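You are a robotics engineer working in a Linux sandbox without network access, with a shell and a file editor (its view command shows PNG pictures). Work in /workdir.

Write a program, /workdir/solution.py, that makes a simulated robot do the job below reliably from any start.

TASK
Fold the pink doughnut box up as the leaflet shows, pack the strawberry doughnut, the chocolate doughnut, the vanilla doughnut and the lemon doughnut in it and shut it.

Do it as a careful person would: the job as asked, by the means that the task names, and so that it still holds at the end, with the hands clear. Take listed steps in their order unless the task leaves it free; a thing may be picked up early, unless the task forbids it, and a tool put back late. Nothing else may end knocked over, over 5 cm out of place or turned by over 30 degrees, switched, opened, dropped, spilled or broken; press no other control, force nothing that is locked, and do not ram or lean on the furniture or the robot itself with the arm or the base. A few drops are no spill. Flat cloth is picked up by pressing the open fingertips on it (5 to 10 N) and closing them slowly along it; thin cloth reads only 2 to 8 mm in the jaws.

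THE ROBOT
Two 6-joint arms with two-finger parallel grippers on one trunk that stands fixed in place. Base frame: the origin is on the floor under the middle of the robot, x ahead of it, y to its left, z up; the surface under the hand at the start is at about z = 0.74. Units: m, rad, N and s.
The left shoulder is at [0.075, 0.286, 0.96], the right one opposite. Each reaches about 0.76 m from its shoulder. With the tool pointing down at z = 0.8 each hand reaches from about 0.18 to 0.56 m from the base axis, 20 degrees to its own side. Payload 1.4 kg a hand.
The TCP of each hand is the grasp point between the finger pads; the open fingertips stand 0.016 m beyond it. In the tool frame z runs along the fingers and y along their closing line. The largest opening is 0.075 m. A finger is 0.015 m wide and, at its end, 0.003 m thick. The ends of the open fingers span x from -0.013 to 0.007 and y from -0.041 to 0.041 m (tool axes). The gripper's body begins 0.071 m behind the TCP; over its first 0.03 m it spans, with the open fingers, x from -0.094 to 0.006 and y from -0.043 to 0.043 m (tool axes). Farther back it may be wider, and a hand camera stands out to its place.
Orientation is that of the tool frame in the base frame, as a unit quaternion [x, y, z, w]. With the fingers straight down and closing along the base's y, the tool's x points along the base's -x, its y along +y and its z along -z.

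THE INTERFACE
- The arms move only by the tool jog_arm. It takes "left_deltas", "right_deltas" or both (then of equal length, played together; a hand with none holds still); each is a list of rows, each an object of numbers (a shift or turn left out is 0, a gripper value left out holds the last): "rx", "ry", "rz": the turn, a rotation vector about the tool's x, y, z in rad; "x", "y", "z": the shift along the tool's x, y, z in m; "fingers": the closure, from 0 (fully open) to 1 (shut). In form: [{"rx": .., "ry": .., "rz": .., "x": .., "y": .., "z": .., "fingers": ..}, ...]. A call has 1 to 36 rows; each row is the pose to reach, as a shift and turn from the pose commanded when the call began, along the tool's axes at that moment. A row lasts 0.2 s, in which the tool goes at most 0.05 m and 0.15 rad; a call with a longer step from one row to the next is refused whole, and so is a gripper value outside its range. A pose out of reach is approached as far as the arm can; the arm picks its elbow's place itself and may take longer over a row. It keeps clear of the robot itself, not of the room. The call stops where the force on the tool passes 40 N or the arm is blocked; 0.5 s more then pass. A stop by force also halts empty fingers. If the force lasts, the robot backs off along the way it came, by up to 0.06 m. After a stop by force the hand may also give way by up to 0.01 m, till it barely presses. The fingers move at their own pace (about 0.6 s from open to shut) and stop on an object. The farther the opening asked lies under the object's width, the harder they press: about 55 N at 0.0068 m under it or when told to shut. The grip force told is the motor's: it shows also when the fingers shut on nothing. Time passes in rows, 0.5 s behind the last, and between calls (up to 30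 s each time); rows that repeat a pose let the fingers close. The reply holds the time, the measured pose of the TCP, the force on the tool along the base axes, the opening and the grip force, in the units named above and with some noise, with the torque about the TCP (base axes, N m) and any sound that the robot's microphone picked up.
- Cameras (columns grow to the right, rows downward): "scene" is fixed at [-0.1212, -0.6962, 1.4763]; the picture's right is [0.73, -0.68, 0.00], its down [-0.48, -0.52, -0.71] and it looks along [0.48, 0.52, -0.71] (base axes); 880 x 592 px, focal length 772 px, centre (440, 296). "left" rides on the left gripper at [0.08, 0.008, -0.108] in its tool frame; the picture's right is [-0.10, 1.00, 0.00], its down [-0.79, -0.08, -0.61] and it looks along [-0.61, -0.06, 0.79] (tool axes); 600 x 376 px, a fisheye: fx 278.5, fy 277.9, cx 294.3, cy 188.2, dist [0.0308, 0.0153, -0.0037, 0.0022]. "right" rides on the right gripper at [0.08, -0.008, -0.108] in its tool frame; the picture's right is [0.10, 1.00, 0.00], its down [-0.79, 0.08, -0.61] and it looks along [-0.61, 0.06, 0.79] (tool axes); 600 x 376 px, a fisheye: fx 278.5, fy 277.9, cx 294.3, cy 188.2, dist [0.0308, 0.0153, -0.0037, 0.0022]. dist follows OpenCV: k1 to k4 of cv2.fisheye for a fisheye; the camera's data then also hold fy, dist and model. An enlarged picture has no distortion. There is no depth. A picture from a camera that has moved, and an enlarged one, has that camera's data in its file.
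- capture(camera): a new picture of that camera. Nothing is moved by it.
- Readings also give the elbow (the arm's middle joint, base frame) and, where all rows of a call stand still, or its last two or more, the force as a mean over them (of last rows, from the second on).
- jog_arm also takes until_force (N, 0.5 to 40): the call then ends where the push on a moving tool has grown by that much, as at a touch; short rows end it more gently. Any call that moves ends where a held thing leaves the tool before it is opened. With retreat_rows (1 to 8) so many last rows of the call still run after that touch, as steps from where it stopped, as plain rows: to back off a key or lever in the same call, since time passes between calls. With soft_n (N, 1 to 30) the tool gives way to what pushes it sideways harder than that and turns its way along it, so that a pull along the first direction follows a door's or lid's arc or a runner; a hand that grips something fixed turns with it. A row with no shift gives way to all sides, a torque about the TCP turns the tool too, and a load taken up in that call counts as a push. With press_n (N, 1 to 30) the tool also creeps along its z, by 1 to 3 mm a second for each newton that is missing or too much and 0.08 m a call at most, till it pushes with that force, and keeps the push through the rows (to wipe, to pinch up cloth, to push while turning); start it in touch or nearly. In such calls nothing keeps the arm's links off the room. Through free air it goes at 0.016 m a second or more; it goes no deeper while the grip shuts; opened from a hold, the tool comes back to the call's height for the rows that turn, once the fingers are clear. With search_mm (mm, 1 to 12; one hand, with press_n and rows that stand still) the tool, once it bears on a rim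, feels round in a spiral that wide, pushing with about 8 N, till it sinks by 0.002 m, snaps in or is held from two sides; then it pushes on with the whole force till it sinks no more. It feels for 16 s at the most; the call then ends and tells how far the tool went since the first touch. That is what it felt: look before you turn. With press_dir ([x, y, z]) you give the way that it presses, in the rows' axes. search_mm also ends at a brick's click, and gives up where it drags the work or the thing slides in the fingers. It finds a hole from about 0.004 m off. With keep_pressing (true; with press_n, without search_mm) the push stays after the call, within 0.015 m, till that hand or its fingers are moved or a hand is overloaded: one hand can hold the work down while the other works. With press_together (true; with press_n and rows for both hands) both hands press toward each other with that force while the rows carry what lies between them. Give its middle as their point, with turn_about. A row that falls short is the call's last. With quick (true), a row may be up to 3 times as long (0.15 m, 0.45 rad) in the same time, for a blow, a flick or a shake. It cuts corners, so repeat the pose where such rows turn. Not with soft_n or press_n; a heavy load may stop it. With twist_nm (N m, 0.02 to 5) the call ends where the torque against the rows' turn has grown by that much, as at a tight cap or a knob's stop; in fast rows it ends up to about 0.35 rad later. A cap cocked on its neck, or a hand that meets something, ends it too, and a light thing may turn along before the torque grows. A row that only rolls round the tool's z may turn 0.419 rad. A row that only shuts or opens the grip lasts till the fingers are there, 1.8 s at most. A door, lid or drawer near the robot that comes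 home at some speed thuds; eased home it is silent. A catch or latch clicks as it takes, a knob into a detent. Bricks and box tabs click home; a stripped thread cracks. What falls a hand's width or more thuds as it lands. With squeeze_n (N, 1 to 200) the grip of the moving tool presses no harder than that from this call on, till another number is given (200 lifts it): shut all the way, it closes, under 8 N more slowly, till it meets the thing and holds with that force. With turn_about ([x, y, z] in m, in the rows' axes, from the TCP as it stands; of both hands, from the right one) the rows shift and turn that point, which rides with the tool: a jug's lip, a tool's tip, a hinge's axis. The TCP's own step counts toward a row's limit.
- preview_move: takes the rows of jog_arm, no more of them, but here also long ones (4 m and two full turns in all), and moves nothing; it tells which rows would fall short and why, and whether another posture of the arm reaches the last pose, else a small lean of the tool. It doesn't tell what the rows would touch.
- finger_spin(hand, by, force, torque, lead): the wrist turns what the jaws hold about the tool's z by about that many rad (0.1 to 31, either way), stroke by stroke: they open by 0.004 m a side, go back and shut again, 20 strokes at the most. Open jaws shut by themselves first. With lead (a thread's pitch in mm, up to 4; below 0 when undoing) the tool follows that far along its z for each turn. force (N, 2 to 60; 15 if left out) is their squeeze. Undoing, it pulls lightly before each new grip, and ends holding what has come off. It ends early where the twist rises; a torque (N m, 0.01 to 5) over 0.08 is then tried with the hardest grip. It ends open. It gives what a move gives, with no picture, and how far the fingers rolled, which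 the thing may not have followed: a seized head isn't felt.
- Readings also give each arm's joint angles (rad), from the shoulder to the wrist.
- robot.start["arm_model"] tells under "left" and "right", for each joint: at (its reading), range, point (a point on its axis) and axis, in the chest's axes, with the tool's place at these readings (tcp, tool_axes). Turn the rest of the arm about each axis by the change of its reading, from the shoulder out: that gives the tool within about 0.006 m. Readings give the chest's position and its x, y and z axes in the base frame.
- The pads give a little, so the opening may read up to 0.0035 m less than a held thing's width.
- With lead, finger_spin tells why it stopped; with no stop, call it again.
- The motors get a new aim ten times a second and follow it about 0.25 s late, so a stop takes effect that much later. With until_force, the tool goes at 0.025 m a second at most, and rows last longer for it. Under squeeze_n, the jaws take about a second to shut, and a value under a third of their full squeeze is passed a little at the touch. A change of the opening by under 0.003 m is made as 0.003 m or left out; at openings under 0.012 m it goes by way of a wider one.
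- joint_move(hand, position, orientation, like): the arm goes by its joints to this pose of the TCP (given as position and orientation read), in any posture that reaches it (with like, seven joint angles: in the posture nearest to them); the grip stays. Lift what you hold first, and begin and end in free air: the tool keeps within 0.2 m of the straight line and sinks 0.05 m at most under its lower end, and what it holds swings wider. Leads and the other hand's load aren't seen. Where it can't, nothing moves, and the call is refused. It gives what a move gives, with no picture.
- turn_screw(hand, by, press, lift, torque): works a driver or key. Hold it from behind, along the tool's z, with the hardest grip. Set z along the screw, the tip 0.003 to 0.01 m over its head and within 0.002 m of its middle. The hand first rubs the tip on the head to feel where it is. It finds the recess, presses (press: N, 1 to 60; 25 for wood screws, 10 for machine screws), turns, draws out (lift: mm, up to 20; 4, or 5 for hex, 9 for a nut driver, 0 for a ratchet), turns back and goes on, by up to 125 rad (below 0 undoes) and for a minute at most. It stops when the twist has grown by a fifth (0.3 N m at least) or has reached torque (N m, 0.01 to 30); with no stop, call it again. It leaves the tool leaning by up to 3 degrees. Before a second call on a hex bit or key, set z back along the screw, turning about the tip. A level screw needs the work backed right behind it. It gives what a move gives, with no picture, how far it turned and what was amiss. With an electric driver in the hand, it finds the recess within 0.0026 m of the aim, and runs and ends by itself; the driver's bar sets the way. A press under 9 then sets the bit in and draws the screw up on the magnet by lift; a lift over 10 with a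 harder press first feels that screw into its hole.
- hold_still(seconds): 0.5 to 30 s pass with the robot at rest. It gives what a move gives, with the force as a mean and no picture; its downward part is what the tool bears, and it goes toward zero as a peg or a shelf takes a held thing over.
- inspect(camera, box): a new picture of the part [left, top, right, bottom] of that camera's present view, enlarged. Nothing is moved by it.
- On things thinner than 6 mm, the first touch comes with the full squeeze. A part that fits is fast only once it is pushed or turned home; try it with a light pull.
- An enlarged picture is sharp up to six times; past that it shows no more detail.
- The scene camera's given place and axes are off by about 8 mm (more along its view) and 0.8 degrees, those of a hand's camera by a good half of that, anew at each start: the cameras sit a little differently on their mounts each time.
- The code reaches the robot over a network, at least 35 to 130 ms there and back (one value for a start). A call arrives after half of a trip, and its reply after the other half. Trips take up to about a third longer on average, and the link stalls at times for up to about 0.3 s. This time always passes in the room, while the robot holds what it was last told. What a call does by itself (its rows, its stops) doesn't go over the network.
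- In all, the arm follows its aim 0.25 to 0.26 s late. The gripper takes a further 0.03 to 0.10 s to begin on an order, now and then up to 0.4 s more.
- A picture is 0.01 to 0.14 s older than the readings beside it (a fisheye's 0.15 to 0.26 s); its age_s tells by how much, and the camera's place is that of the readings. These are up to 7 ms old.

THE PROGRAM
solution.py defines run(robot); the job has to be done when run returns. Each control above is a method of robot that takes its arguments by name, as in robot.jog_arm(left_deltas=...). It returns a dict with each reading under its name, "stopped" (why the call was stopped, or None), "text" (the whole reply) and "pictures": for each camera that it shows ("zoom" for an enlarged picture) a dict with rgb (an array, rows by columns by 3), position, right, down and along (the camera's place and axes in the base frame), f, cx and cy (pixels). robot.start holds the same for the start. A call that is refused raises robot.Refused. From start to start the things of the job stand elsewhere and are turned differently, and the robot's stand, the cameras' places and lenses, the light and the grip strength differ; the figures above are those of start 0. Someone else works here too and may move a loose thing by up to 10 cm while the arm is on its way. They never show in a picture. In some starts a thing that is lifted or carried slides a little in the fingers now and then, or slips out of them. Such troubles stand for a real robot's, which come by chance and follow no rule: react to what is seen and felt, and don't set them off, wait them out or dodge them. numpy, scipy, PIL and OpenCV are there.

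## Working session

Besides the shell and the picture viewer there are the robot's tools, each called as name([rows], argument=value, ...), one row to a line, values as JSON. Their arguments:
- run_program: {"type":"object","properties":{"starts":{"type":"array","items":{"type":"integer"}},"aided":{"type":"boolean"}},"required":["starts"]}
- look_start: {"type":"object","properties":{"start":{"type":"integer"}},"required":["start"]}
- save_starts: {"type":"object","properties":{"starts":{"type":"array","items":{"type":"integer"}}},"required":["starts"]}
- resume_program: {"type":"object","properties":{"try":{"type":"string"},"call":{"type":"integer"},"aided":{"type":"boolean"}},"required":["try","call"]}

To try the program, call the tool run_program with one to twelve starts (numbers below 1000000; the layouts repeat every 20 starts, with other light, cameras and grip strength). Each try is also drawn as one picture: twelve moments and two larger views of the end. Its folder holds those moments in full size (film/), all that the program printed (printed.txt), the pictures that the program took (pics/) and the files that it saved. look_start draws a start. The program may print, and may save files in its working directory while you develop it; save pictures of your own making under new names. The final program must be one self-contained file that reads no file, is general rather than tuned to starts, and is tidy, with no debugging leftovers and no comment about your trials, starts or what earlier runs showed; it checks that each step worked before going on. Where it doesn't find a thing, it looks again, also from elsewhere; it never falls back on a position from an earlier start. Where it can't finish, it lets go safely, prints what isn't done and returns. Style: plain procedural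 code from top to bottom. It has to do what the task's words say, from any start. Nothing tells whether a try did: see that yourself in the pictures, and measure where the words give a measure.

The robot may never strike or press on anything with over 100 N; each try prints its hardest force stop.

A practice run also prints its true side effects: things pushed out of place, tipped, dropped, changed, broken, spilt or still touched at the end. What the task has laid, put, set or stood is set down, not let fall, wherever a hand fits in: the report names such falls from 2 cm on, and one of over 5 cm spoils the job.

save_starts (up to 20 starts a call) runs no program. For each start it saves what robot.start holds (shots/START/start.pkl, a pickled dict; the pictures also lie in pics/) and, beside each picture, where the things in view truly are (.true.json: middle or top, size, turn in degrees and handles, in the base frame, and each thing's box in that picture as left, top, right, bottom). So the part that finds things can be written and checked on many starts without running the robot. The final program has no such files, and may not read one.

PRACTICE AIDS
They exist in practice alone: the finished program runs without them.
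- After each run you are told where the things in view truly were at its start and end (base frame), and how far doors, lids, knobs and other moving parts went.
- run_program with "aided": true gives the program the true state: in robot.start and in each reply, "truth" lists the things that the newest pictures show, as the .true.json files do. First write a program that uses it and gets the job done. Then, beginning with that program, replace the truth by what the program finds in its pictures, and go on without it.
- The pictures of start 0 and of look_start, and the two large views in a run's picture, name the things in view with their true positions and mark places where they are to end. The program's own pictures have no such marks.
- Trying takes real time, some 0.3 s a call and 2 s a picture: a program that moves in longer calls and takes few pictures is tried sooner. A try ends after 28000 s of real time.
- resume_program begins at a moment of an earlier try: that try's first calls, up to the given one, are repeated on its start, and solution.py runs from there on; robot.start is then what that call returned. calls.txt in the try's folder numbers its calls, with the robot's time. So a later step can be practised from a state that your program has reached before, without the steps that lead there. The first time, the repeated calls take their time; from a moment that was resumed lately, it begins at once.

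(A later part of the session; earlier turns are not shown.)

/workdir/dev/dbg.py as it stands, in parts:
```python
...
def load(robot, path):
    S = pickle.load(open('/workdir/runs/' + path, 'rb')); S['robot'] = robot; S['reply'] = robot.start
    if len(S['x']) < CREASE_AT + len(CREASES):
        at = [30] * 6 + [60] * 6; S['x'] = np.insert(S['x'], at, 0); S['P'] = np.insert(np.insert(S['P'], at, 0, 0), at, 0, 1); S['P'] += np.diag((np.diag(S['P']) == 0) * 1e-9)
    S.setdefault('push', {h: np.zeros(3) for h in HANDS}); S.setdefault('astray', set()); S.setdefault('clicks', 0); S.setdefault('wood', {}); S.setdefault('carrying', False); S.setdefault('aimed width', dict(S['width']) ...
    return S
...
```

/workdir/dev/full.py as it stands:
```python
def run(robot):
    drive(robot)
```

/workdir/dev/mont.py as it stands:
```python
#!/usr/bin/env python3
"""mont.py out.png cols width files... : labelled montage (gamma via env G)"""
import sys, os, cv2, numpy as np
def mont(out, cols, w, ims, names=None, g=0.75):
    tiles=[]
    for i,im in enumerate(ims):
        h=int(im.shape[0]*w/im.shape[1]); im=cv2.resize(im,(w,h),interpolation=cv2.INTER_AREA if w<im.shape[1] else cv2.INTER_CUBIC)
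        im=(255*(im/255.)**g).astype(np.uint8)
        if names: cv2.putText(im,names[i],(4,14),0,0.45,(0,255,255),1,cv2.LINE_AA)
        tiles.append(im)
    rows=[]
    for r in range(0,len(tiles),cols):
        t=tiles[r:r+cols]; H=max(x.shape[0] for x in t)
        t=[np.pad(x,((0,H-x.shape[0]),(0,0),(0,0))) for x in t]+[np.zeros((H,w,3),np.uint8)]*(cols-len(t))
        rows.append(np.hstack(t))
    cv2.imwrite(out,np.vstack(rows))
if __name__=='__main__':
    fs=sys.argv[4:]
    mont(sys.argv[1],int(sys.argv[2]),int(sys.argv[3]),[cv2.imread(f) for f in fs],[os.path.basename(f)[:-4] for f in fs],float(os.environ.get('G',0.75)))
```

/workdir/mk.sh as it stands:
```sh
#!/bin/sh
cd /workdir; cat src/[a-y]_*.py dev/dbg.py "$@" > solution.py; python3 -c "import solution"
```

```bash
cd /workdir && cat dev/dbg.py | head -150; ./mk.sh dev/full.py
```

```text
# ---- dev helpers
import pickle
np.set_printoptions(precision=1, suppress=True, linewidth=200)
def keep(S, name='S'):
    print('ALERTS', ALERTS)
    pickle.dump({k: v for k, v in S.items() if k not in ('robot', 'reply', 'dbg', 'dbg2')}, open(name + '.pkl', 'wb'))
def truth(S, r=None):
    r = r or S['robot'].capture(camera='scene')
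    d = {}
    for t in r.get('truth', []):
        n = t['name'].replace('pink doughnut box', '').strip() or 'box'
        n = n.replace('right', 'near').replace('left', 'far').replace(' wall', '').replace('wall ', '').replace('lid ', '')
        d[n] = t
    return d
def tell(S, label='', r=None):
    d = truth(S, r)
    b = d.get('box')
    print('%.0f' % S['reply']['time'], label, {k: v['now'] for k, v in d.items() if abs(v.get('now', 0)) > 0.5},
          (b['centre'], round((b['yaw'] + 360) % 360 - 180, 1), b['tilt']) if b else '')
    return d
def snap(S, point=(0, 0, 0.03), half=0.13):
    c = S.setdefault('scene0', {k: v for k, v in S['robot'].start['pictures']['scene'].items() if k != 'rgb'}) if 'scene0' not in S else S['scene0']
    P = apply(inverse(camera_frame(c)), apply(box_frame(S), point)); u, v = project(c, P); h = c['f'] * half / P[2]
    return S['robot'].inspect(camera='scene', box=[int(max(0, u - 1.486 * h)), int(max(0, v - h)), int(min(880, u + 1.486 * h)), int(min(592, v + h))])
def tip(S, hand, spot=(0, 0, TIP)):
    return 1000 * apply(inverse(box_frame(S)) @ true_tool(S, hand), spot)
def BP(S, point, fingers, front, spot=(0.0, 0.0, TIP)):
    return box_frame(S) @ tool_pose(np.array(point) / 1000, fingers, front, spot)
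def lean(degrees, toward):
    """finger direction when the hand's top leans toward this horizontal direction"""
    a = np.radians(degrees)
    return -np.cos(a) * UP - np.sin(a) * unit(np.r_[toward, 0.0])
def init_truth(S):
    t = truth(S, S['robot'].start)['box']
    for k, (v, s) in enumerate(zip((*t['centre'][:2], np.radians((t['yaw'] + 360) % 360 - 180)), (0.01, 0.01, 0.03))):
        expect(S, BOX_AT + k, v, s)
PARK = {'left': np.array([-0.3, 0.1, 1.5, 1.4, 0, 0]), 'right': np.array([-0.3, 0.1, 1.5, 1.4, 0, 0])}
def calibrate(S):
    for h in HANDS:
        print(h, share_found(fit_box(S, h, S['robot'].start['pictures'][h], 40)))
    print('scene', share_found(fit_box(S, 'scene', S['robot'].start['pictures']['scene'], 28)))
    for h, s in (('left', 1), ('right', -1)):
        o = 'left' if h == 'right' else 'right'
        swing_arms(S, {o: PARK[o]})
        for k, (p, f, x) in enumerate((((0, 60 * s, 130), lean(20, (0, s)), (-1, 0, 0)), ((-30, 60 * s, 90), lean(30, (-1, s)), (0, s, 0)), ((20, 40 * s, 80), lean(30, (.3, s)), (.7, s, 0)), ((-60, 40 * s, 70), lean(25, (-1, s * .5)), (-1, -.2 * s, 0)))):
            q, room = backward(h, BP(S, p, f, x))
            if room < 0.05:
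                print('no reach', h, k); continue
            swing_arms(S, {h: q}, {h: 0.075 if k < 3 else 0.0}); learn_friction(S, h)
            before = tip(S, h)
            print(h, k, 'miss', before - p, '%.2f' % share_found(fit_box(S, h, take(S, h), 28)), tip(S, h) - before, fit_fingertips(S, h) if k in (1, 3) else '')
        print(arm_errors(S, h)[:12] * 1000, S['drag'][h] * [[1000], [1]])
    print(S['x'][BOX_AT:BOX_AT + 3] * 1000)
def load(robot, path):
    S = pickle.load(open('/workdir/runs/' + path, 'rb')); S['robot'] = robot; S['reply'] = robot.start
    if len(S['x']) < CREASE_AT + len(CREASES):
        at = [30] * 6 + [60] * 6; S['x'] = np.insert(S['x'], at, 0); S['P'] = np.insert(np.insert(S['P'], at, 0, 0), at, 0, 1); S['P'] += np.diag((np.diag(S['P']) == 0) * 1e-9)
    S.setdefault('push', {h: np.zeros(3) for h in HANDS}); S.setdefault('astray', set()); S.setdefault('clicks', 0); S.setdefault('wood', {}); S.setdefault('carrying', False); S.setdefault('aimed width', dict(S['width']))
    return S
def cal2(S):
    S['scene0'] = {k: v for k, v in S['robot'].start['pictures']['scene'].items() if k != 'rgb'}
    calibrate(S)
LOG = []; ALERTS = []
_note = note_readings
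def note_readings(S, reply):
    _note(S, reply)
    if 'short' in reply.get('text', ''): print('TEXT', [l[:5] + l[52:170] for l in reply['text'].split('\n') if 'short' in l]); ALERTS.append('%.0f short' % reply['time'])
    if reply.get('stopped'): ALERTS.append('%.0f %s' % (reply['time'], reply['stopped'][:70]))
    if len(S['aim']) == 2:
        LOG.append({'reply': {k: v for k, v in reply.items() if k not in ('pictures', 'text')}, **{k: {h: np.copy(S[k][h]) for h in HANDS} for k in ('aim', 'q', 'way', 'push')}, 'x': S['x'].copy()})
        pickle.dump(LOG, open('log.pkl', 'wb'))
def wrench(S, h):
    q = S['q'][h]; T, points, axes = arm_chain(h, q)
    J = np.c_[np.cross(axes, apply(T, (0, 0, TIP)) - points), axes]
    return np.linalg.solve(J, STIFFNESS * (S['aim'][h] - q))
def swing_arms(S, goals, widths=None):
    for h, q in goals.items(): travel(S, h, forward(h, q), widths and widths[h])
def trace(S, label, name=None, hand='right'):
    d = truth(S, S['reply']); b = d.get('box'); out = ['%.0f' % S['reply']['time'], label]
    if name:
        w = S['width'][hand]; T = inverse(crease_frame(S, name)) @ true_tool(S, hand)
        out += ['w %.1f' % (w * 1000), S['reply'][hand + '_gripper_force'], 1000 * apply(T, (0, 0, TIP)), S['reply'][hand + '_wrist_force'], d[name]['now'] if name in d else '?']
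    if b: out += [1000 * (np.array(b['centre'][:2]) - S['x'][BOX_AT:BOX_AT + 2]), '%.0f' % ((b['yaw'] + 360) % 360 - 180 - np.degrees(S['x'][BOX_AT + 2]))]
    print(*out)
def compare(S, label=''):
    d = truth(S, S['reply']); b = d.get('box')
    print('%.0f' % S['reply']['time'], label, S.get('share'), ' '.join('%s %.0f/%.0f' % (k, degrees_of(S, k), v['now']) for k, v in d.items() if k in CREASES and (abs(v['now'] - degrees_of(S, k)) > 2.5 or k in label)),
          S['x'][BOX_AT:BOX_AT + 2] * 1000, '%.1f' % np.degrees(S['x'][BOX_AT + 2]), (b['centre'][:2], (b['yaw'] + 360) % 360 - 180) if b else '')
def _blob():
    B = [(0.082, 0, -0.113, 0.026), (0.05, 0, -0.12, 0.014), (0.02, 0, -0.12, 0.014)]
    B += [(x, y, -0.09, 0.02) for x in (-0.075, -0.044, -0.013) for y in (-0.04, -0.013, 0.013, 0.04)]
    B += [(-0.044, 0, z, 0.036) for z in (-0.12, -0.145, -0.17, -0.195)]
    return np.array(B)
BLOB = _blob()
def spheres(hand, q, w):
    T, points, axes = arm_chain(hand, q)
    F = [(x, s * (w / 2 + r), z, r) for s in (1, -1) for z, r, xs in ((0.013, 0.002, (0.003, -0.011)), (0.0, 0.003, (0.002, -0.012, -0.024)), (-0.015, 0.005, (0, -0.018, -0.036)), (-0.035, 0.008, (-0.003, -0.027, -0.052)), (-0.055, 0.012, (-0.007, -0.037, -0.067))) for x in xs]
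    B = np.r_[BLOB, F]
    arm = [np.r_[a + t * (b - a), r] for a, b, r in zip(points[1:4], points[2:5], (0.066, 0.056, 0.042)) for t in np.linspace(0, 1, 8)]
    return np.r_[np.c_[apply(T, B[:, :3]), B[:, 3]], arm]
def clearance(qs, ws):
    A, B = (spheres(h, qs[h], ws[h]) for h in HANDS)
    D = np.linalg.norm(A[:, None, :3] - B[None, :, :3], axis=2) - A[:, None, 3] - B[None, :, 3]
    return D.min(), np.unravel_index(D.argmin(), D.shape)
_play = play
def play(S, aims, widths=None, **options):
    n = max(len(r) for r in aims.values())
    c = min(clearance({h: (aims[h][min(k, len(aims[h]) - 1)] if h in aims else S['q'][h]) + arm_errors(S, h)[:6] for h in HANDS}, S['width']) for k in range(n))
    if c[0] < 0.005: print('CLEARANCE %.0f' % (1000 * c[0]), [int(i) for i in c[1]])
    return _play(S, aims, widths, **options)
def ftrace(S, label):
    d = truth(S); b = d.get('box'); T = inverse(box_frame(S)) @ true_tool(S, 'left'); w = S['width']['left']
    tips = sorted([1000 * apply(T, (0.005, k * w / 2, TIP))[1:] for k in (1, -1)], key=lambda p: p[0])
    print(label, *tips, S['reply']['left_gripper_force'], [round(d[k]['now']) if k in d else '?' for k in ('front', 'top', 'inner')], 1000 * (np.array(b['centre'][:2]) - S['x'][BOX_AT:BOX_AT + 2]), (b['yaw'] + 360) % 360 - 180, b['tilt'])
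def load_at(robot, run):
    """state of an earlier run at the moment from which this one resumes"""
    S = load(robot, run + '/S.pkl')
    L = pickle.load(open('/workdir/runs/' + run + '/log.pkl', 'rb'))
    e = min(L, key=lambda e: abs(e['reply']['time'] - robot.start['time']))
    print('resumed at', e['reply']['time'], robot.start['time'])
    for k in ('aim', 'q', 'way', 'push'): S[k] = {h: np.copy(e[k][h]) for h in HANDS}
    S['x'] = e['x'].copy(); S['width'] = {h: e['reply'][h + '_grip_width'] for h in HANDS}; S['astray'] = set()
    return S
def noise(S):
    return [l[:200] for l in S['reply']['text'].split('\n') if not l.startswith(('left', 'right', 'chest', 'time', 'stops'))]
def set_truth(S, doubt=3):
    d = truth(S)
    for k, v in d.items():
        if k in CREASES: expect_crease(S, k, v['now'], doubt)
    b = d['box']
    for k, (v, s) in enumerate(zip((*b['centre'][:2], np.radians((b['yaw'] + 360) % 360 - 180)), (0.003, 0.003, 0.02))):
        expect(S, BOX_AT + k, v, s)
def angles(S, label='', names=('front', 'top', 'inner')):
    said = noise(S); d = truth(S); b = d.get('box')
    print('%.0f' % S['reply']['time'], label, [d[k]['now'] if k in d else '?' for k in names], 1000 * (np.array(b['centre'][:2]) - S['x'][BOX_AT:BOX_AT + 2]) if b else '', b and b['tilt'], *said)
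def sweets(S, label, hand, middle):
    r = S['reply']; d = truth(S); D = [v for k, v in d.items() if k.endswith(' doughnut')]
    v = min(D, key=lambda v: np.linalg.norm(np.array(v['centre'][:2]) - middle)) if D else None
    print('%.0f' % r['time'], label, 'w %.1f' % (1000 * S['width'][hand]), r[hand + '_gripper_force'], 'tip', 1000 * (tip_of(true_tool(S, hand)) - np.r_[middle, TABLE]), *([v['name'][:4], 1000 * (np.array(v['centre']) - np.r_[middle, TABLE]), v['tilt']] if v else []))

class Counted:
    def __init__(self, robot, n=0): self.__dict__.update(r=robot, n=n)
    def __getattr__(self, name):
        f = getattr(self.r, name)
        if name in ('start', 'Refused'): return f
        def call(**k):
            self.__dict__['n'] += 1
            return f(**k)
```

run_program(starts=[110], aided=true)

```text
start 110: the program ran to its end; ended at 1121 s after 644 calls; force stops 0; side effects: none; picture: runs/080_start110/film.png
truly, at the start (base frame, m): pink doughnut box middle [0.305, -0.088, 0.741], turned 159.0 degrees; strawberry doughnut middle [0.348, 0.33, 0.755], turned 155.0 degrees; pink doughnut box inside top [0.304, -0.09, 0.743], turned 159.0 degrees; chocolate doughnut middle [0.311, 0.253, 0.755], turned -135.0 degrees; vanilla doughnut middle [0.425, 0.293, 0.754], turned -65.0 degrees; lemon doughnut middle [0.388, 0.216, 0.755], turned 5.0 degrees; pink doughnut box right front ear middle [0.241, 0.068, 0.741], turned to -0.0 degrees (shut 90.0, open 0.0); pink doughnut box front wall middle [0.349, 0.024, 0.741], turned to -0.0 degrees (shut 90.0, open 0.0); pink doughnut box right side middle [0.197, -0.047, 0.741], turned to 0.0 degrees (shut 90.0, open 0.0); pink doughnut box wall top middle [0.358, 0.05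, 0.741], turned to 0.0 degrees (shut 90.0, open 0.0); pink doughnut box inner wall middle [0.368, 0.075, 0.741], turned to 0.0 degrees (shut 90.0, open 0.0); doughnut tray middle [0.368, 0.273, 0.745], turned -115.0 degrees; pink doughnut box left front ear middle [0.457, -0.016, 0.741], turned to -0.0 degrees (shut 90.0, open 0.0); pink doughnut box left side middle [0.413, -0.13, 0.741], turned to -0.0 degrees (shut 90.0, open 0.0); pink doughnut box right back ear middle [0.154, -0.159, 0.741], turned to 0.0 degrees (shut 90.0, open 0.0); pink doughnut box back wall middle [0.261, -0.201, 0.741], turned to 0.0 degrees (shut 90.0, open 0.0)
truly, at the end (base frame, m): pink doughnut box middle [0.357, -0.111, 0.741], turned 180.0 degrees; pink doughnut box inside top [0.357, -0.112, 0.743], turned 180.0 degrees; doughnut tray middle [0.368, 0.273, 0.745], turned -115.0 degrees; pink doughnut box wall top middle [0.357, -0.017, 0.79], turned to 78.1 degrees (shut 90.0, open 0.0); pink doughnut box front wall middle [0.357, -0.014, 0.766], turned to 89.5 degrees (shut 90.0, open 0.0); pink doughnut box inner wall middle [0.357, -0.021, 0.767], turned to 100.9 degrees (shut 90.0, open 0.0); pink doughnut box right front ear middle [0.295, -0.017, 0.766], turned to 89.6 degrees (shut 90.0, open 0.0); pink doughnut box lid flap middle [0.357, -0.025, 0.763], turned to 85.4 degrees (shut 90.0, open 0.0); pink doughnut box back wall middle [0.357, -0.208, 0.766], turned to 87.7 degrees (shut 90.0, open 0.0); pink doughnut box right back ear middle [0.292, -0.204, 0.766], turned to 89.6 degrees (shut 90.0, open 0.0); pink doughnut box lid middle [0.357, -0.117, 0.786], turned to 94.4 degrees (shut 90.0, open 0.0); pink doughnut box right side middle [0.265, -0.11, 0.766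], turned to 89.6 degrees (shut 90.0, open 0.0); doughnut box leaflet middle [0.635, -0.027, 0.873], turned -92.0 degrees; pink doughnut box right lid wing middle [0.269, -0.115, 0.767], turned to 89.1 degrees (shut 90.0, open 0.0); pink doughnut box left side middle [0.448, -0.111, 0.766], turned to 89.6 degrees (shut 90.0, open 0.0); pink doughnut box left lid wing middle [0.444, -0.115, 0.767], turned to 88.9 degrees (shut 90.0, open 0.0)
truly, parts that move: pink doughnut box right front ear turns from 90 (shut) to 0 (open) degrees: -0 at the start, -6.4 to 153.4 on the way, 89.6 at the end; pink doughnut box front wall turns from 90 (shut) to 0 (open) degrees: -0 at the start, -1.1 to 91.6 on the way, 89.5 at the end; pink doughnut box right side turns from 90 (shut) to 0 (open) degrees: 0 at the start, 0 to 138.8 on the way, 89.6 at the end; pink doughnut box wall top turns from 90 (shut) to 0 (open) degrees: 0 at the start, -0.5 to 82 on the way, 78.1 at the end; pink doughnut box inner wall turns from 90 (shut) to 0 (open) degrees: 0 at the start, 0 to 123.6 on the way, 100.9 at the end; pink doughnut box left front ear turns from 90 (shut) to 0 (open) degrees: -0 at the start, -13.4 to 154.2 on the way, 89.6 at the end; pink doughnut box left side turns from 90 (shut) to 0 (open) degrees: -0 at the start, -0 to 142.4 on the way, 89.6 at the end; pink doughnut box right back ear turns from 90 (shut) to 0 (open) degrees: 0 at the start, -6.6 to 154.2 on the way, 89.6 at the end
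ap 81/79 [ 353.7 -108.4] -0.2 ([0.357, -0.114], 0.0)
slip [ 0.3  3.7 -1.3]
1054 lid flap back near 0.95 68/73 back 90/90 flap 81/79 lid 70/70 [ 354.9 -109.5] -0.5 ([0.357, -0.114], 0.0)
slip [-0.8  5.1 -1.6]
1056 lid flap back near 0.93 71/78 flap 81/79 back 90/90 lid 72/71 [ 354.3 -107.5] -0.3 ([0.357, -0.111], 0.0)
slip [-1.4  0.  -3. ]
1064 tucked [90.5, 69.1, 120.7, 89.1, 88.9] [ 2.7 -3.5] 0 head pan, tilt: [0.291, 1.101]
[ -1.6 -44.2  67.5] [ -9.  -93.5  36. ] [ 0.8  1.1 -2.9] [-0.5 67.3 58.4] [ 0.7 -2.6 -0.4]
1069 lowered [88.0, 92.8, 87.1, 89.1, '?'] [ 2.7 -3.5] 0 head pan, tilt: [0.291, 1.101]
[ -1.3 -45.1  48.7] [ 0.8 89.8 56.4]
1072 in True [88.2, 93.9, 86.0, 89.1, '?'] [ 2.7 -3.5] 0 head pan, tilt: [0.291, 1.101]
[ -0.6 -43.   47.1] [  2.6 112.2  63. ]
1079 down [88.6, 93.5, 86.5, 89.1, '?'] [ 2.7 -3.5] 0 head pan, tilt: [0.291, 1.101]
1087 shut? lid flap back near 0.93 71/78 back 88/87 flap 81/87 lid 91/93 [ 356.1 -106.6] -0.6 ([0.357, -0.111], 0.0)
1094 home [87.6, 94.3, 85.5, 89.1, 88.9] [ 0.9 -4.4] 0 head pan, tilt: [0.291, 1.101]
[-1.6 56.4 46.2]
1098 shut? lid flap back near 0.93 71/78 back 88/88 flap 81/86 lid 87/94 [ 355.1 -106.6] -0.5 ([0.357, -0.111], 0.0)
1105 home [87.7, 94.4, 85.4, 89.1, 88.9] [ 1.9 -4.4] 0 head pan, tilt: [0.291, 1.101]
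[-2.5 60.9 44.9]
1109 shut? lid flap back near 0.93 71/78 back 88/88 flap 81/85 lid 90/94 [ 355.6 -106.9] -0.2 ([0.357, -0.111], 0.0)
1109 STEP 8 True ['?', '?', 89.6, 89.6, 89.6, '?', 89.5, 78.1, 100.9, 87.7, 94.4, 89.1, '?', 85.4] [ 1.4 -4.1] 0 head pan, tilt: [0.291, 1.101]
1121 END ['?', '?', 89.6, 89.6, 89.6, '?', 89.5, 78.1, 100.9, 87.7, 94.4, '?', '?', 85.4] [ 1.4 -4.1] 0 head pan, tilt: [0.291, 1.101]
ALERTS ['49 stopped in row 6 (right hand): the held thing left the tool; the comma', '176 stopped in row 5 (right hand): the held thing left the tool; the comma', '196 stopped in row 4 (right hand): the held thing left the tool; the comma', '483 stopped in row 3 (left hand): the held thing left the tool; the comman', '487 stopped in row 1 (left hand): the held thing left the tool; the comman', '507 stopped in row 3 (left hand): the held thing left the tool; the comman', '509 stopped in row 3 (left hand): the held thing left the tool; the comman', '550 stopped in row 20 (right hand): the arm was blocked; the commanded pos']
0:ok@11/17s/cpu4 1:ok@127/238s/cpu4 2:ok@199/396s/cpu4 3:ok@328/539s/cpu5 4:ok@364/593s/cpu1 5:ok@438/796s/cpu40 6:ok@472/846s/cpu2 7:ok@570/1015s/cpu11 8:ok@638/1112s/cpu13
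```

```bash
cd /workdir && grep -n "STEP" runs/080_start110/printed.txt | cut -c1-150; awk '/STEP 2/,/STEP 4/' runs/080_start110/printed.txt | cut -c1-200 | tail -60; cat > /tmp/p.py <<'E'
import json,glob
for f in sorted(glob.glob('/workdir/runs/079_start110/pics/*.json'))[-5:]:
    d=json.load(open(f)); print(f[-14:], {k:d[k] for k in d if k in('position','along','time')})
E
python /tmp/p.py; python dev/mont.py /tmp/m.png 2 600 runs/079_start110/pics/300_right.png runs/079_start110/pics/321_right.png runs/079_start110/film/10_461s.png runs/079_start110/film/11_559s.png
```

```text
4:16 STEP 0 True [0.0, -0.0, 0.0, 0.0, '?', -0.0, -0.0, 0.0, '?', 0.0, 0.0, '?', 0.0, '?'] [ 3.7 -8.9] 0 head pan, tilt: [0.291, 1.101]
45:237 STEP 1 True [81.8, 83.8, -0.9, -1.0, -0.9, -0.8, 0.1, -0.0, -0.0, -0.0, '?', '?', '?', '?'] [ 4.6 -9. ] 0 head pan, tilt: [0.291, 1.101]
66:394 STEP 2 True [81.5, 84.2, 90.3, 89.7, 89.9, '?', '?', '?', '?', -0.2, 0.1, 0.2, 0.3, '?'] [ 4.2 -7.7] 0 head pan, tilt: [0.291, 1.101]
120:538 STEP 3 True [88.9, 88.9, 89.7, 89.2, 89.6, 89.6, 89.5, 81.8, 97.2, 0.0, -0.0, '?', 0.3, '?'] [ 3.3 -7.9] 0 head pan, tilt: [0.291, 1.101]
140:592 STEP 4 True [88.9, 88.9, '?', '?', 89.9, 89.9, 90.5, 81.8, 98.8, '?', 35.7, 0.2, '?', 1.2] [ 4.6 -7. ] 0 head pan, tilt: [0.291, 1.101]
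172:780 STEP 5 True [88.9, 88.9, 89.9, 89.7, 89.9, 89.9, 90.4, 80.2, 100.3, 15.5, '?', '?', '?', '?'] [ 2.3 -6.2] 0 head pan, tilt: [0.291, 1.101]
184:844 STEP 6 True [88.8, 88.8, '?', '?', 89.6, 89.6, 89.5, 78.1, 100.9, '?', 34.6, 89.1, '?', 78.7] [ 3.2 -6.8] 0 head pan, tilt: [0.291, 1.101]
214:1014 STEP 7 True ['?', '?', '?', '?', 89.6, '?', 89.5, 78.1, 100.9, 45.5, 34.6, 89.1, 88.9, 78.7] [ 2.9 -4.9] 0 head pan, tilt: [0.291, 1.101]
236:1109 STEP 8 True ['?', '?', 89.6, 89.6, 89.6, '?', 89.5, 78.1, 100.9, 87.7, 94.4, 89.1, '?', 85.4] [ 1.4 -4.1] 0 head pan, tilt: [0.291, 1.101]
[176  17] [ 4 -4] [-4 -1] [ 3.  6. 39.] r 26 gap 10 [90, 90, 82, 84]
[170  27] [ 1 -3] [-4 -1] [ 7.  8. 41.] r 25 gap 6 [90, 90, 82, 84]
[165  34] [ 1 -4] [-4  0] [12.  8. 42.] r 25 gap 4 [90, 90, 82, 84]
[162  39] [ 2 -7] [-4  0] [16.  8. 42.] r 25 gap 3 [90, 90, 82, 84]
[159  45] [ 5 -8] [-4  0] [22.  8. 42.] r 25 gap 4 [90, 90, 82, 84]
[151  53] [ 3 -6] [-4  0] [31.  8. 42.] r 24 gap 4 [90, 90, 82, 84]
[139  63] [-1 -1] [-4  0] [42.  8. 40.] r 24 gap 3 [90, 90, 82, 84]
[133  68] [-1  1] [-4  0] [49.  8. 40.] r 24 gap 3 [90, 90, 82, 84]
[121  79] [-4  9] [-4  0] [56.  8. 40.] r 32 gap 2 [90, 90, 82, 84]
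[113  79] [-4  7] [-4 -1] [62.  8. 40.] r 30 gap 2 [90, 90, 82, 84]
[108  78] [-1  4] [-3 -1] [66.  8. 40.] r 28 gap 2 [90, 90, 82, 84]
[98 80] [-3  4] [-4 -2] [73.  7. 39.] r 29 gap 1 [90, 90, 82, 84]
[88 81] [-5  4] [-3 -2] [80.  7. 38.] r 30 gap 0 [90, 90, 82, 84]
[82 81] [-3  5] [-2 -2] [84.  7. 38.] r 32 gap 1 [90, 90, 82, 84]
[75 78] [-4  4] [-2 -3] [89.  7. 38.] r 31 gap -0 [90, 90, 82, 84]
[72 76] [-2  4] [-1 -3] [90.  8. 41.] r 31 gap 0 [91, 90, 82, 84]
[69 73] [-1  5] [-1 -3] [91. 10. 46.] r 31 gap -0 [91, 91, 82, 84]
[66 69] [-1  4] [-1 -4] [91. 13. 52.] r 31 gap 0 [93, 94, 82, 84]
[62 60] [-2 -1] [-1 -4] [92. 15. 67.] r 31 gap 1 [98, 103, 81, 84]
[60 56] [-3  1] [-1 -4] [92. 14. 76.] r 34 gap 1 [99, 103, 81, 84]
63 43 [57. 42.] [99.2 22.2] 1.3 [90, 12, 99] [ 4.8 -5.8] -1.0 0
65 31 [60.2 33. ] [97.2 20.5] 2.4 [91, 14, 112] [ 4.8 -5.8] -1.0 0
68 21 [65.5 21.6] [97.2 14.2] 4.1 [90, 27, 118] [ 4.8 -5.8] -1.0 0
75 15 [72.3  9.8] [97.6  5. ] 7.0 [90, 37, 120] [ 4.8 -5.8] -1.0 0
492 up? front top inner near 0.94 front 91/90 inner 120/122 top 46/36 [ 366.5 -190.6] -1.1 ([0.37, -0.199], -1.0)
drawn [82.1  2.3] [102.1   2.6] 2.8 [90, 42, 122] [ 2. -2.] 1.0 0
76 8 [81.   2.7] [105.2   3.1] 0.9 [90, 38, 121] [2. 1.] 1.0 0
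78 4 [82.   2.6] [104.4   2.9] 7.3 [90, 36, 124] [2. 1.] 1.0 0
83 4 [86.9  2.5] [102.7   2.7] 1.0 [90, 49, 121] [ 1. -1.] 1.0 0
86 4 [87.9  2.4] [100.3   2.4] 2.6 [90, 54, 120] [ 1. -3.] 1.0 0
CLEARANCE 0 [46, 21]
518 press near 0.98 top 42/54 [ 347.7 -115.1] 0.7 ([0.351, -0.123], 1.0)
CLEARANCE 2 [4, 30]
CLEARANCE -22 [46, 14]
[61.2 88.  50.4] [-0.1, 2.4, 24.3] 525  [90.5, 68.7, 107.3] [ 3.3 -7.9] 0 head pan, tilt: [0.291, 1.101]
527 0.006 [90.4, 71.7, 108.5] [ 3.3 -7.9] 0 head pan, tilt: [0.291, 1.101]
528 0.0125 [90.5, 81.7, 98.4] [ 3.3 -7.9] 0 head pan, tilt: [0.291, 1.101] heard: click, click
533 pressed on [90.6, 82.0, 97.1] [ 3.3 -7.9] 0 head pan, tilt: [0.291, 1.101]
CLEARANCE -15 [4, 14]
538 STEP 3 True [88.9, 88.9, 89.7, 89.2, 89.6, 89.6, 89.5, 81.8, 97.2, 0.0, -0.0, '?', 0.3, '?'] [ 3.3 -7.9] 0 head pan, tilt: [0.291, 1.101]
grip 0.0086 39.4 [-12.9  89.6   2.1]
546  [89.6, 82.0, 98.5] [ 3.3 -7.9] 0 head pan, tilt: [0.291, 1.101]
travel missed by [-2.  -1.2 16. ] time: 550.4
left_position: [0.339, -0.0275, 0.7604]
left_orientation: [-0.006, 0.998, 0.013, 0.054]
left_wrist_force: [-0.1, 0.3, 2.6]
left_torque: [-0.02, -0.16, 0.01]
left_grip_width: 0.0086
left_gr
556 behind near 0.98 inner 102/98 top 78/82 [ 346.  -117.2] 0.0 ([0.351, -0.123], 0.0)
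558 tipped [89.6, '?', -1.2, 0.0] [ 5.  -4.8] 7 head pan, tilt: [0.291, 1.101]
566 under [89.6, 6.2, 68.9, '?'] [ 6.  -3.8] 7 head pan, tilt: [0.291, 1.101]
[   1.5 -147.9    6.4]
571 level [90.5, 37.2, 50.3, '?'] [ 6.  -3.8] 0 head pan, tilt: [0.291, 1.101]
[   0.9 -131.6   19.4]
582 up [90.5, 90.5, 30.9, '?'] [ 6.  -3.8] 0 head pan, tilt: [0.291, 1.101]
[  0.6 -96.6  34.2] [-1.   3.7  1. ]
587 rest [90.4, 45.2, 35.7, 1.2] [ 6.  -3.8] 0 head pan, tilt: [0.291, 1.101]
592 lid back back near 0.85 50/50 84/85 inner 102/99 top 78/82 lid 35/36 back 46/45 [ 347.4 -114. ] 0.8 ([0.352, -0.121], 1.0)
592 STEP 4 True [88.9, 88.9, '?', '?', 89.9, 89.9, 90.5, 81.8, 98.8, '?', 35.7, 0.2, '?', 1.2] [ 4.6 -7. ] 0 head pan, tilt: [0.291, 1.101]
242_right.json {'position': [0.2772, -0.0193, 0.929], 'along': [0.6431, 0.077, -0.762]}
254_right.json {'position': [0.2779, -0.0225, 0.929], 'along': [0.6396, 0.0788, -0.7647]}
/261_left.json {'position': [0.3029, 0.0953, 0.8692], 'along': [0.5943, -0.5283, -0.6064]}
300_right.json {'position': [0.3949, -0.3729, 0.9006], 'along': [-0.0136, 0.8909, -0.454]}
321_right.json {'position': [0.4085, -0.1428, 0.914], 'along': [0.0498, 0.7927, -0.6076]}
```

View /tmp/m.png

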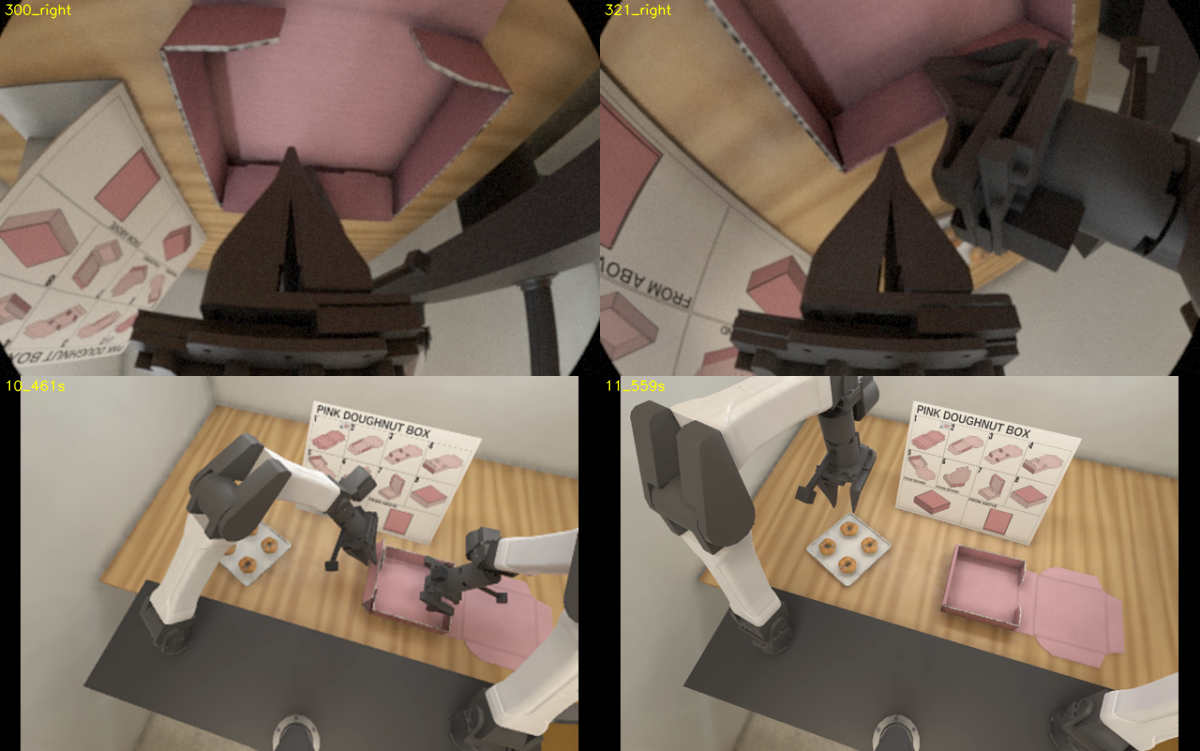

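```bash
cd /workdir && cat > solution.py <<'E'
def run(robot):
    print(robot.start["text"])
    r = robot.capture(camera="scene")
    for t in r.get("truth", []):
        if t["name"] == "pink doughnut box": print(t)
    robot.capture(camera="left")
    robot.capture(camera="right")
    for hand in ("left", "right"):
        for row in ({"z": 0.01}, {"z": -0.01}, {"z": -0.03}, {"x": 0.01}, {"x": -0.01}, {"y": 0.01}, {"y": -0.01}):
            print(hand, row, robot.preview_move(**{hand + "_deltas": [row]})["text"][-250:])
E
```

```text
(no output)
```

resume_program(try="079_start110", call=290, aided=true)

```text
start 110: the program ran to its end; ended at 537 s after 17 calls; force stops 0; side effects: none; picture: runs/081_start110/film.png
truly, at the start (base frame, m): pink doughnut box middle [0.305, -0.088, 0.741], turned 159.0 degrees; strawberry doughnut middle [0.348, 0.33, 0.755], turned 155.0 degrees; pink doughnut box inside top [0.304, -0.09, 0.743], turned 159.0 degrees; chocolate doughnut middle [0.311, 0.253, 0.755], turned -135.0 degrees; vanilla doughnut middle [0.425, 0.293, 0.754], turned -65.0 degrees; lemon doughnut middle [0.388, 0.216, 0.755], turned 5.0 degrees; pink doughnut box right front ear middle [0.241, 0.068, 0.741], turned to -0.0 degrees (shut 90.0, open 0.0); pink doughnut box front wall middle [0.349, 0.024, 0.741], turned to -0.0 degrees (shut 90.0, open 0.0); pink doughnut box right side middle [0.197, -0.047, 0.741], turned to 0.0 degrees (shut 90.0, open 0.0); pink doughnut box wall top middle [0.358, 0.05, 0.741], turned to 0.0 degrees (shut 90.0, open 0.0); pink doughnut box inner wall middle [0.368, 0.075, 0.741], turned to 0.0 degrees (shut 90.0, open 0.0); doughnut tray middle [0.368, 0.273, 0.745], turned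 -115.0 degrees; pink doughnut box left front ear middle [0.457, -0.016, 0.741], turned to -0.0 degrees (shut 90.0, open 0.0); pink doughnut box left side middle [0.413, -0.13, 0.741], turned to -0.0 degrees (shut 90.0, open 0.0); pink doughnut box right back ear middle [0.154, -0.159, 0.741], turned to 0.0 degrees (shut 90.0, open 0.0); pink doughnut box back wall middle [0.261, -0.201, 0.741], turned to 0.0 degrees (shut 90.0, open 0.0)
truly, at the end (base frame, m): pink doughnut box middle [0.353, -0.122, 0.742], turned -179.0 degrees; pink doughnut box inside top [0.353, -0.124, 0.743], turned -179.0 degrees; chocolate doughnut middle [0.311, 0.253, 0.755], turned -135.0 degrees; vanilla doughnut middle [0.425, 0.293, 0.754], turned -65.0 degrees; lemon doughnut middle [0.388, 0.216, 0.755], turned 5.0 degrees; pink doughnut box inner wall middle [0.352, -0.033, 0.767], turned to 96.7 degrees (shut 90.0, open 0.0); pink doughnut box front wall middle [0.352, -0.025, 0.766], turned to 89.5 degrees (shut 90.0, open 0.0); pink doughnut box wall top middle [0.352, -0.029, 0.79], turned to 82.3 degrees (shut 90.0, open 0.0); pink doughnut box right front ear middle [0.289, -0.03, 0.766], turned to 89.6 degrees (shut 90.0, open 0.0); pink doughnut box left back ear middle [0.419, -0.215, 0.766], turned to 89.3 degrees (shut 90.0, open 0.0); pink doughnut box left side middle [0.445, -0.121, 0.766], turned to 89.0 degrees (shut 90.0, open 0.0); pink doughnut box right side middle [0.261, -0.124, 0.766], turned to 89.0 degrees (shut 90.0, open 0.0); pink doughnut box back wall middle [0.355, -0.243, 0.742], turned to 0.0 degrees (shut 90.0, open 0.0); pink doughnut box right back ear middle [0.29, -0.217, 0.766], turned to 89.6 degrees (shut 90.0, open 0.0); pink doughnut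 box left lid wing middle [0.463, -0.36, 0.742], turned to 0.5 degrees (shut 90.0, open 0.0); pink doughnut box lid middle [0.357, -0.359, 0.742], turned to -0.0 degrees (shut 90.0, open 0.0)
truly, parts that move: pink doughnut box right front ear turns from 90 (shut) to 0 (open) degrees: -0 at the start, -10.5 to 153.8 on the way, 89.6 at the end; pink doughnut box front wall turns from 90 (shut) to 0 (open) degrees: -0 at the start, -1.4 to 91.4 on the way, 89.5 at the end; pink doughnut box right side turns from 90 (shut) to 0 (open) degrees: 0 at the start, 0 to 141.1 on the way, 89 at the end; pink doughnut box wall top turns from 90 (shut) to 0 (open) degrees: 0 at the start, -0.4 to 83.5 on the way, 82.3 at the end; pink doughnut box inner wall turns from 90 (shut) to 0 (open) degrees: 0 at the start, 0 to 123.3 on the way, 96.7 at the end; pink doughnut box left front ear turns from 90 (shut) to 0 (open) degrees: -0 at the start, -13.4 to 154.1 on the way, 89.6 at the end; pink doughnut box left side turns from 90 (shut) to 0 (open) degrees: -0 at the start, -0 to 142.4 on the way, 89 at the end; pink doughnut box right back ear turns from 90 (shut) to 0 (open) degrees: 0 at the start, -10.8 to 153.9 on the way, 89.6 at the end
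4, 0.0, 1.346, 0.88, 1.634, 0.838]
left_elbow: [0.2182, 0.1359, 1.123]
left hand out of reach, approached as far as the arm can: row 1 (row 1: the arm would meet the other arm; short by 0.005 m and 0.07 rad)
right_position: [0.4189, -0.1751, 0.8536]
right_orientation: [-0.507, 0.839, 0.195, -0.025]
right_wrist_force: [5.0, 1.1, 0.2]
right_torque: [0.03, 0.04, -0.03]
right_grip_width: 0.0
right_gripper_force: 45.0
right_joint angles: [0.262, 0.764, 0.0, 1.302, 1.239, 1.21, -0.855]
right_elbow: [0.2559, -0.2468, 1.15]
left joints allow a turn about the tool's z of: [0.0, -1.222]
chest position: [-0.0001, 0.0001, 0.9599]
chest axes: [[1.0, 0.0, 0.0], [0.0, 1.0, 0.0], [0.0, 0.0, 1.0]]
head pan, tilt: [0.291, 1.101]
{'name': 'pink doughnut box', 'centre': [0.353, -0.122, 0.742], 'size': [0.183, 0.193, 0.003], 'yaw': -179.0, 'tilt': 0, 'foot_top_z': [0.74, 0.743]}
left {'z': 0.01} every row is in reach
left {'z': -0.01} every row is in reach
left {'z': -0.03} every row is in reach
left {'x': 0.01} every row is in reach
left {'x': -0.01} left hand would fall short: row 1 (row 1: the arm would meet the other arm; short by 0.01 m and 0.0 rad; no clear posture reaches the last pose from here; it does with the tool turned by [-0.262, 0.0, -0.017] rad about the base axes)
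left {'y': 0.01} every row is in reach
left {'y': -0.01} left hand would fall short: row 1 (row 1: the arm would meet the other arm; short by 0.01 m and 0.0 rad; no clear posture reaches the last pose from here; it does with the tool turned by [-0.262, 0.0, -0.017] rad about the base axes)
right {'z': 0.01} right hand would fall short: row 1 (row 1: the arm would meet the other arm; short by 0.008 m and 0.0 rad; no clear posture reaches the last pose from here; it does with the tool turned by [0.244, 0.087, -0.035] rad about the base axes)
right {'z': -0.01} every row is in reach
right {'z': -0.03} every row is in reach
right {'x': 0.01} every row is in reach
right {'x': -0.01} right hand would fall short: row 1 (row 1: the arm would meet the other arm; short by 0.009 m and 0.0 rad; no clear posture reaches the last pose from here; it does with the tool turned by [0.244, 0.087, -0.035] rad about the base axes)
right {'y': 0.01} right hand would fall short: row 1 (row 1: the arm would meet the other arm; short by 0.01 m and 0.0 rad; no clear posture reaches the last pose from here; it does with the tool turned by [0.244, 0.087, -0.035] rad about the base axes)
right {'y': -0.01} every row is in reach
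```

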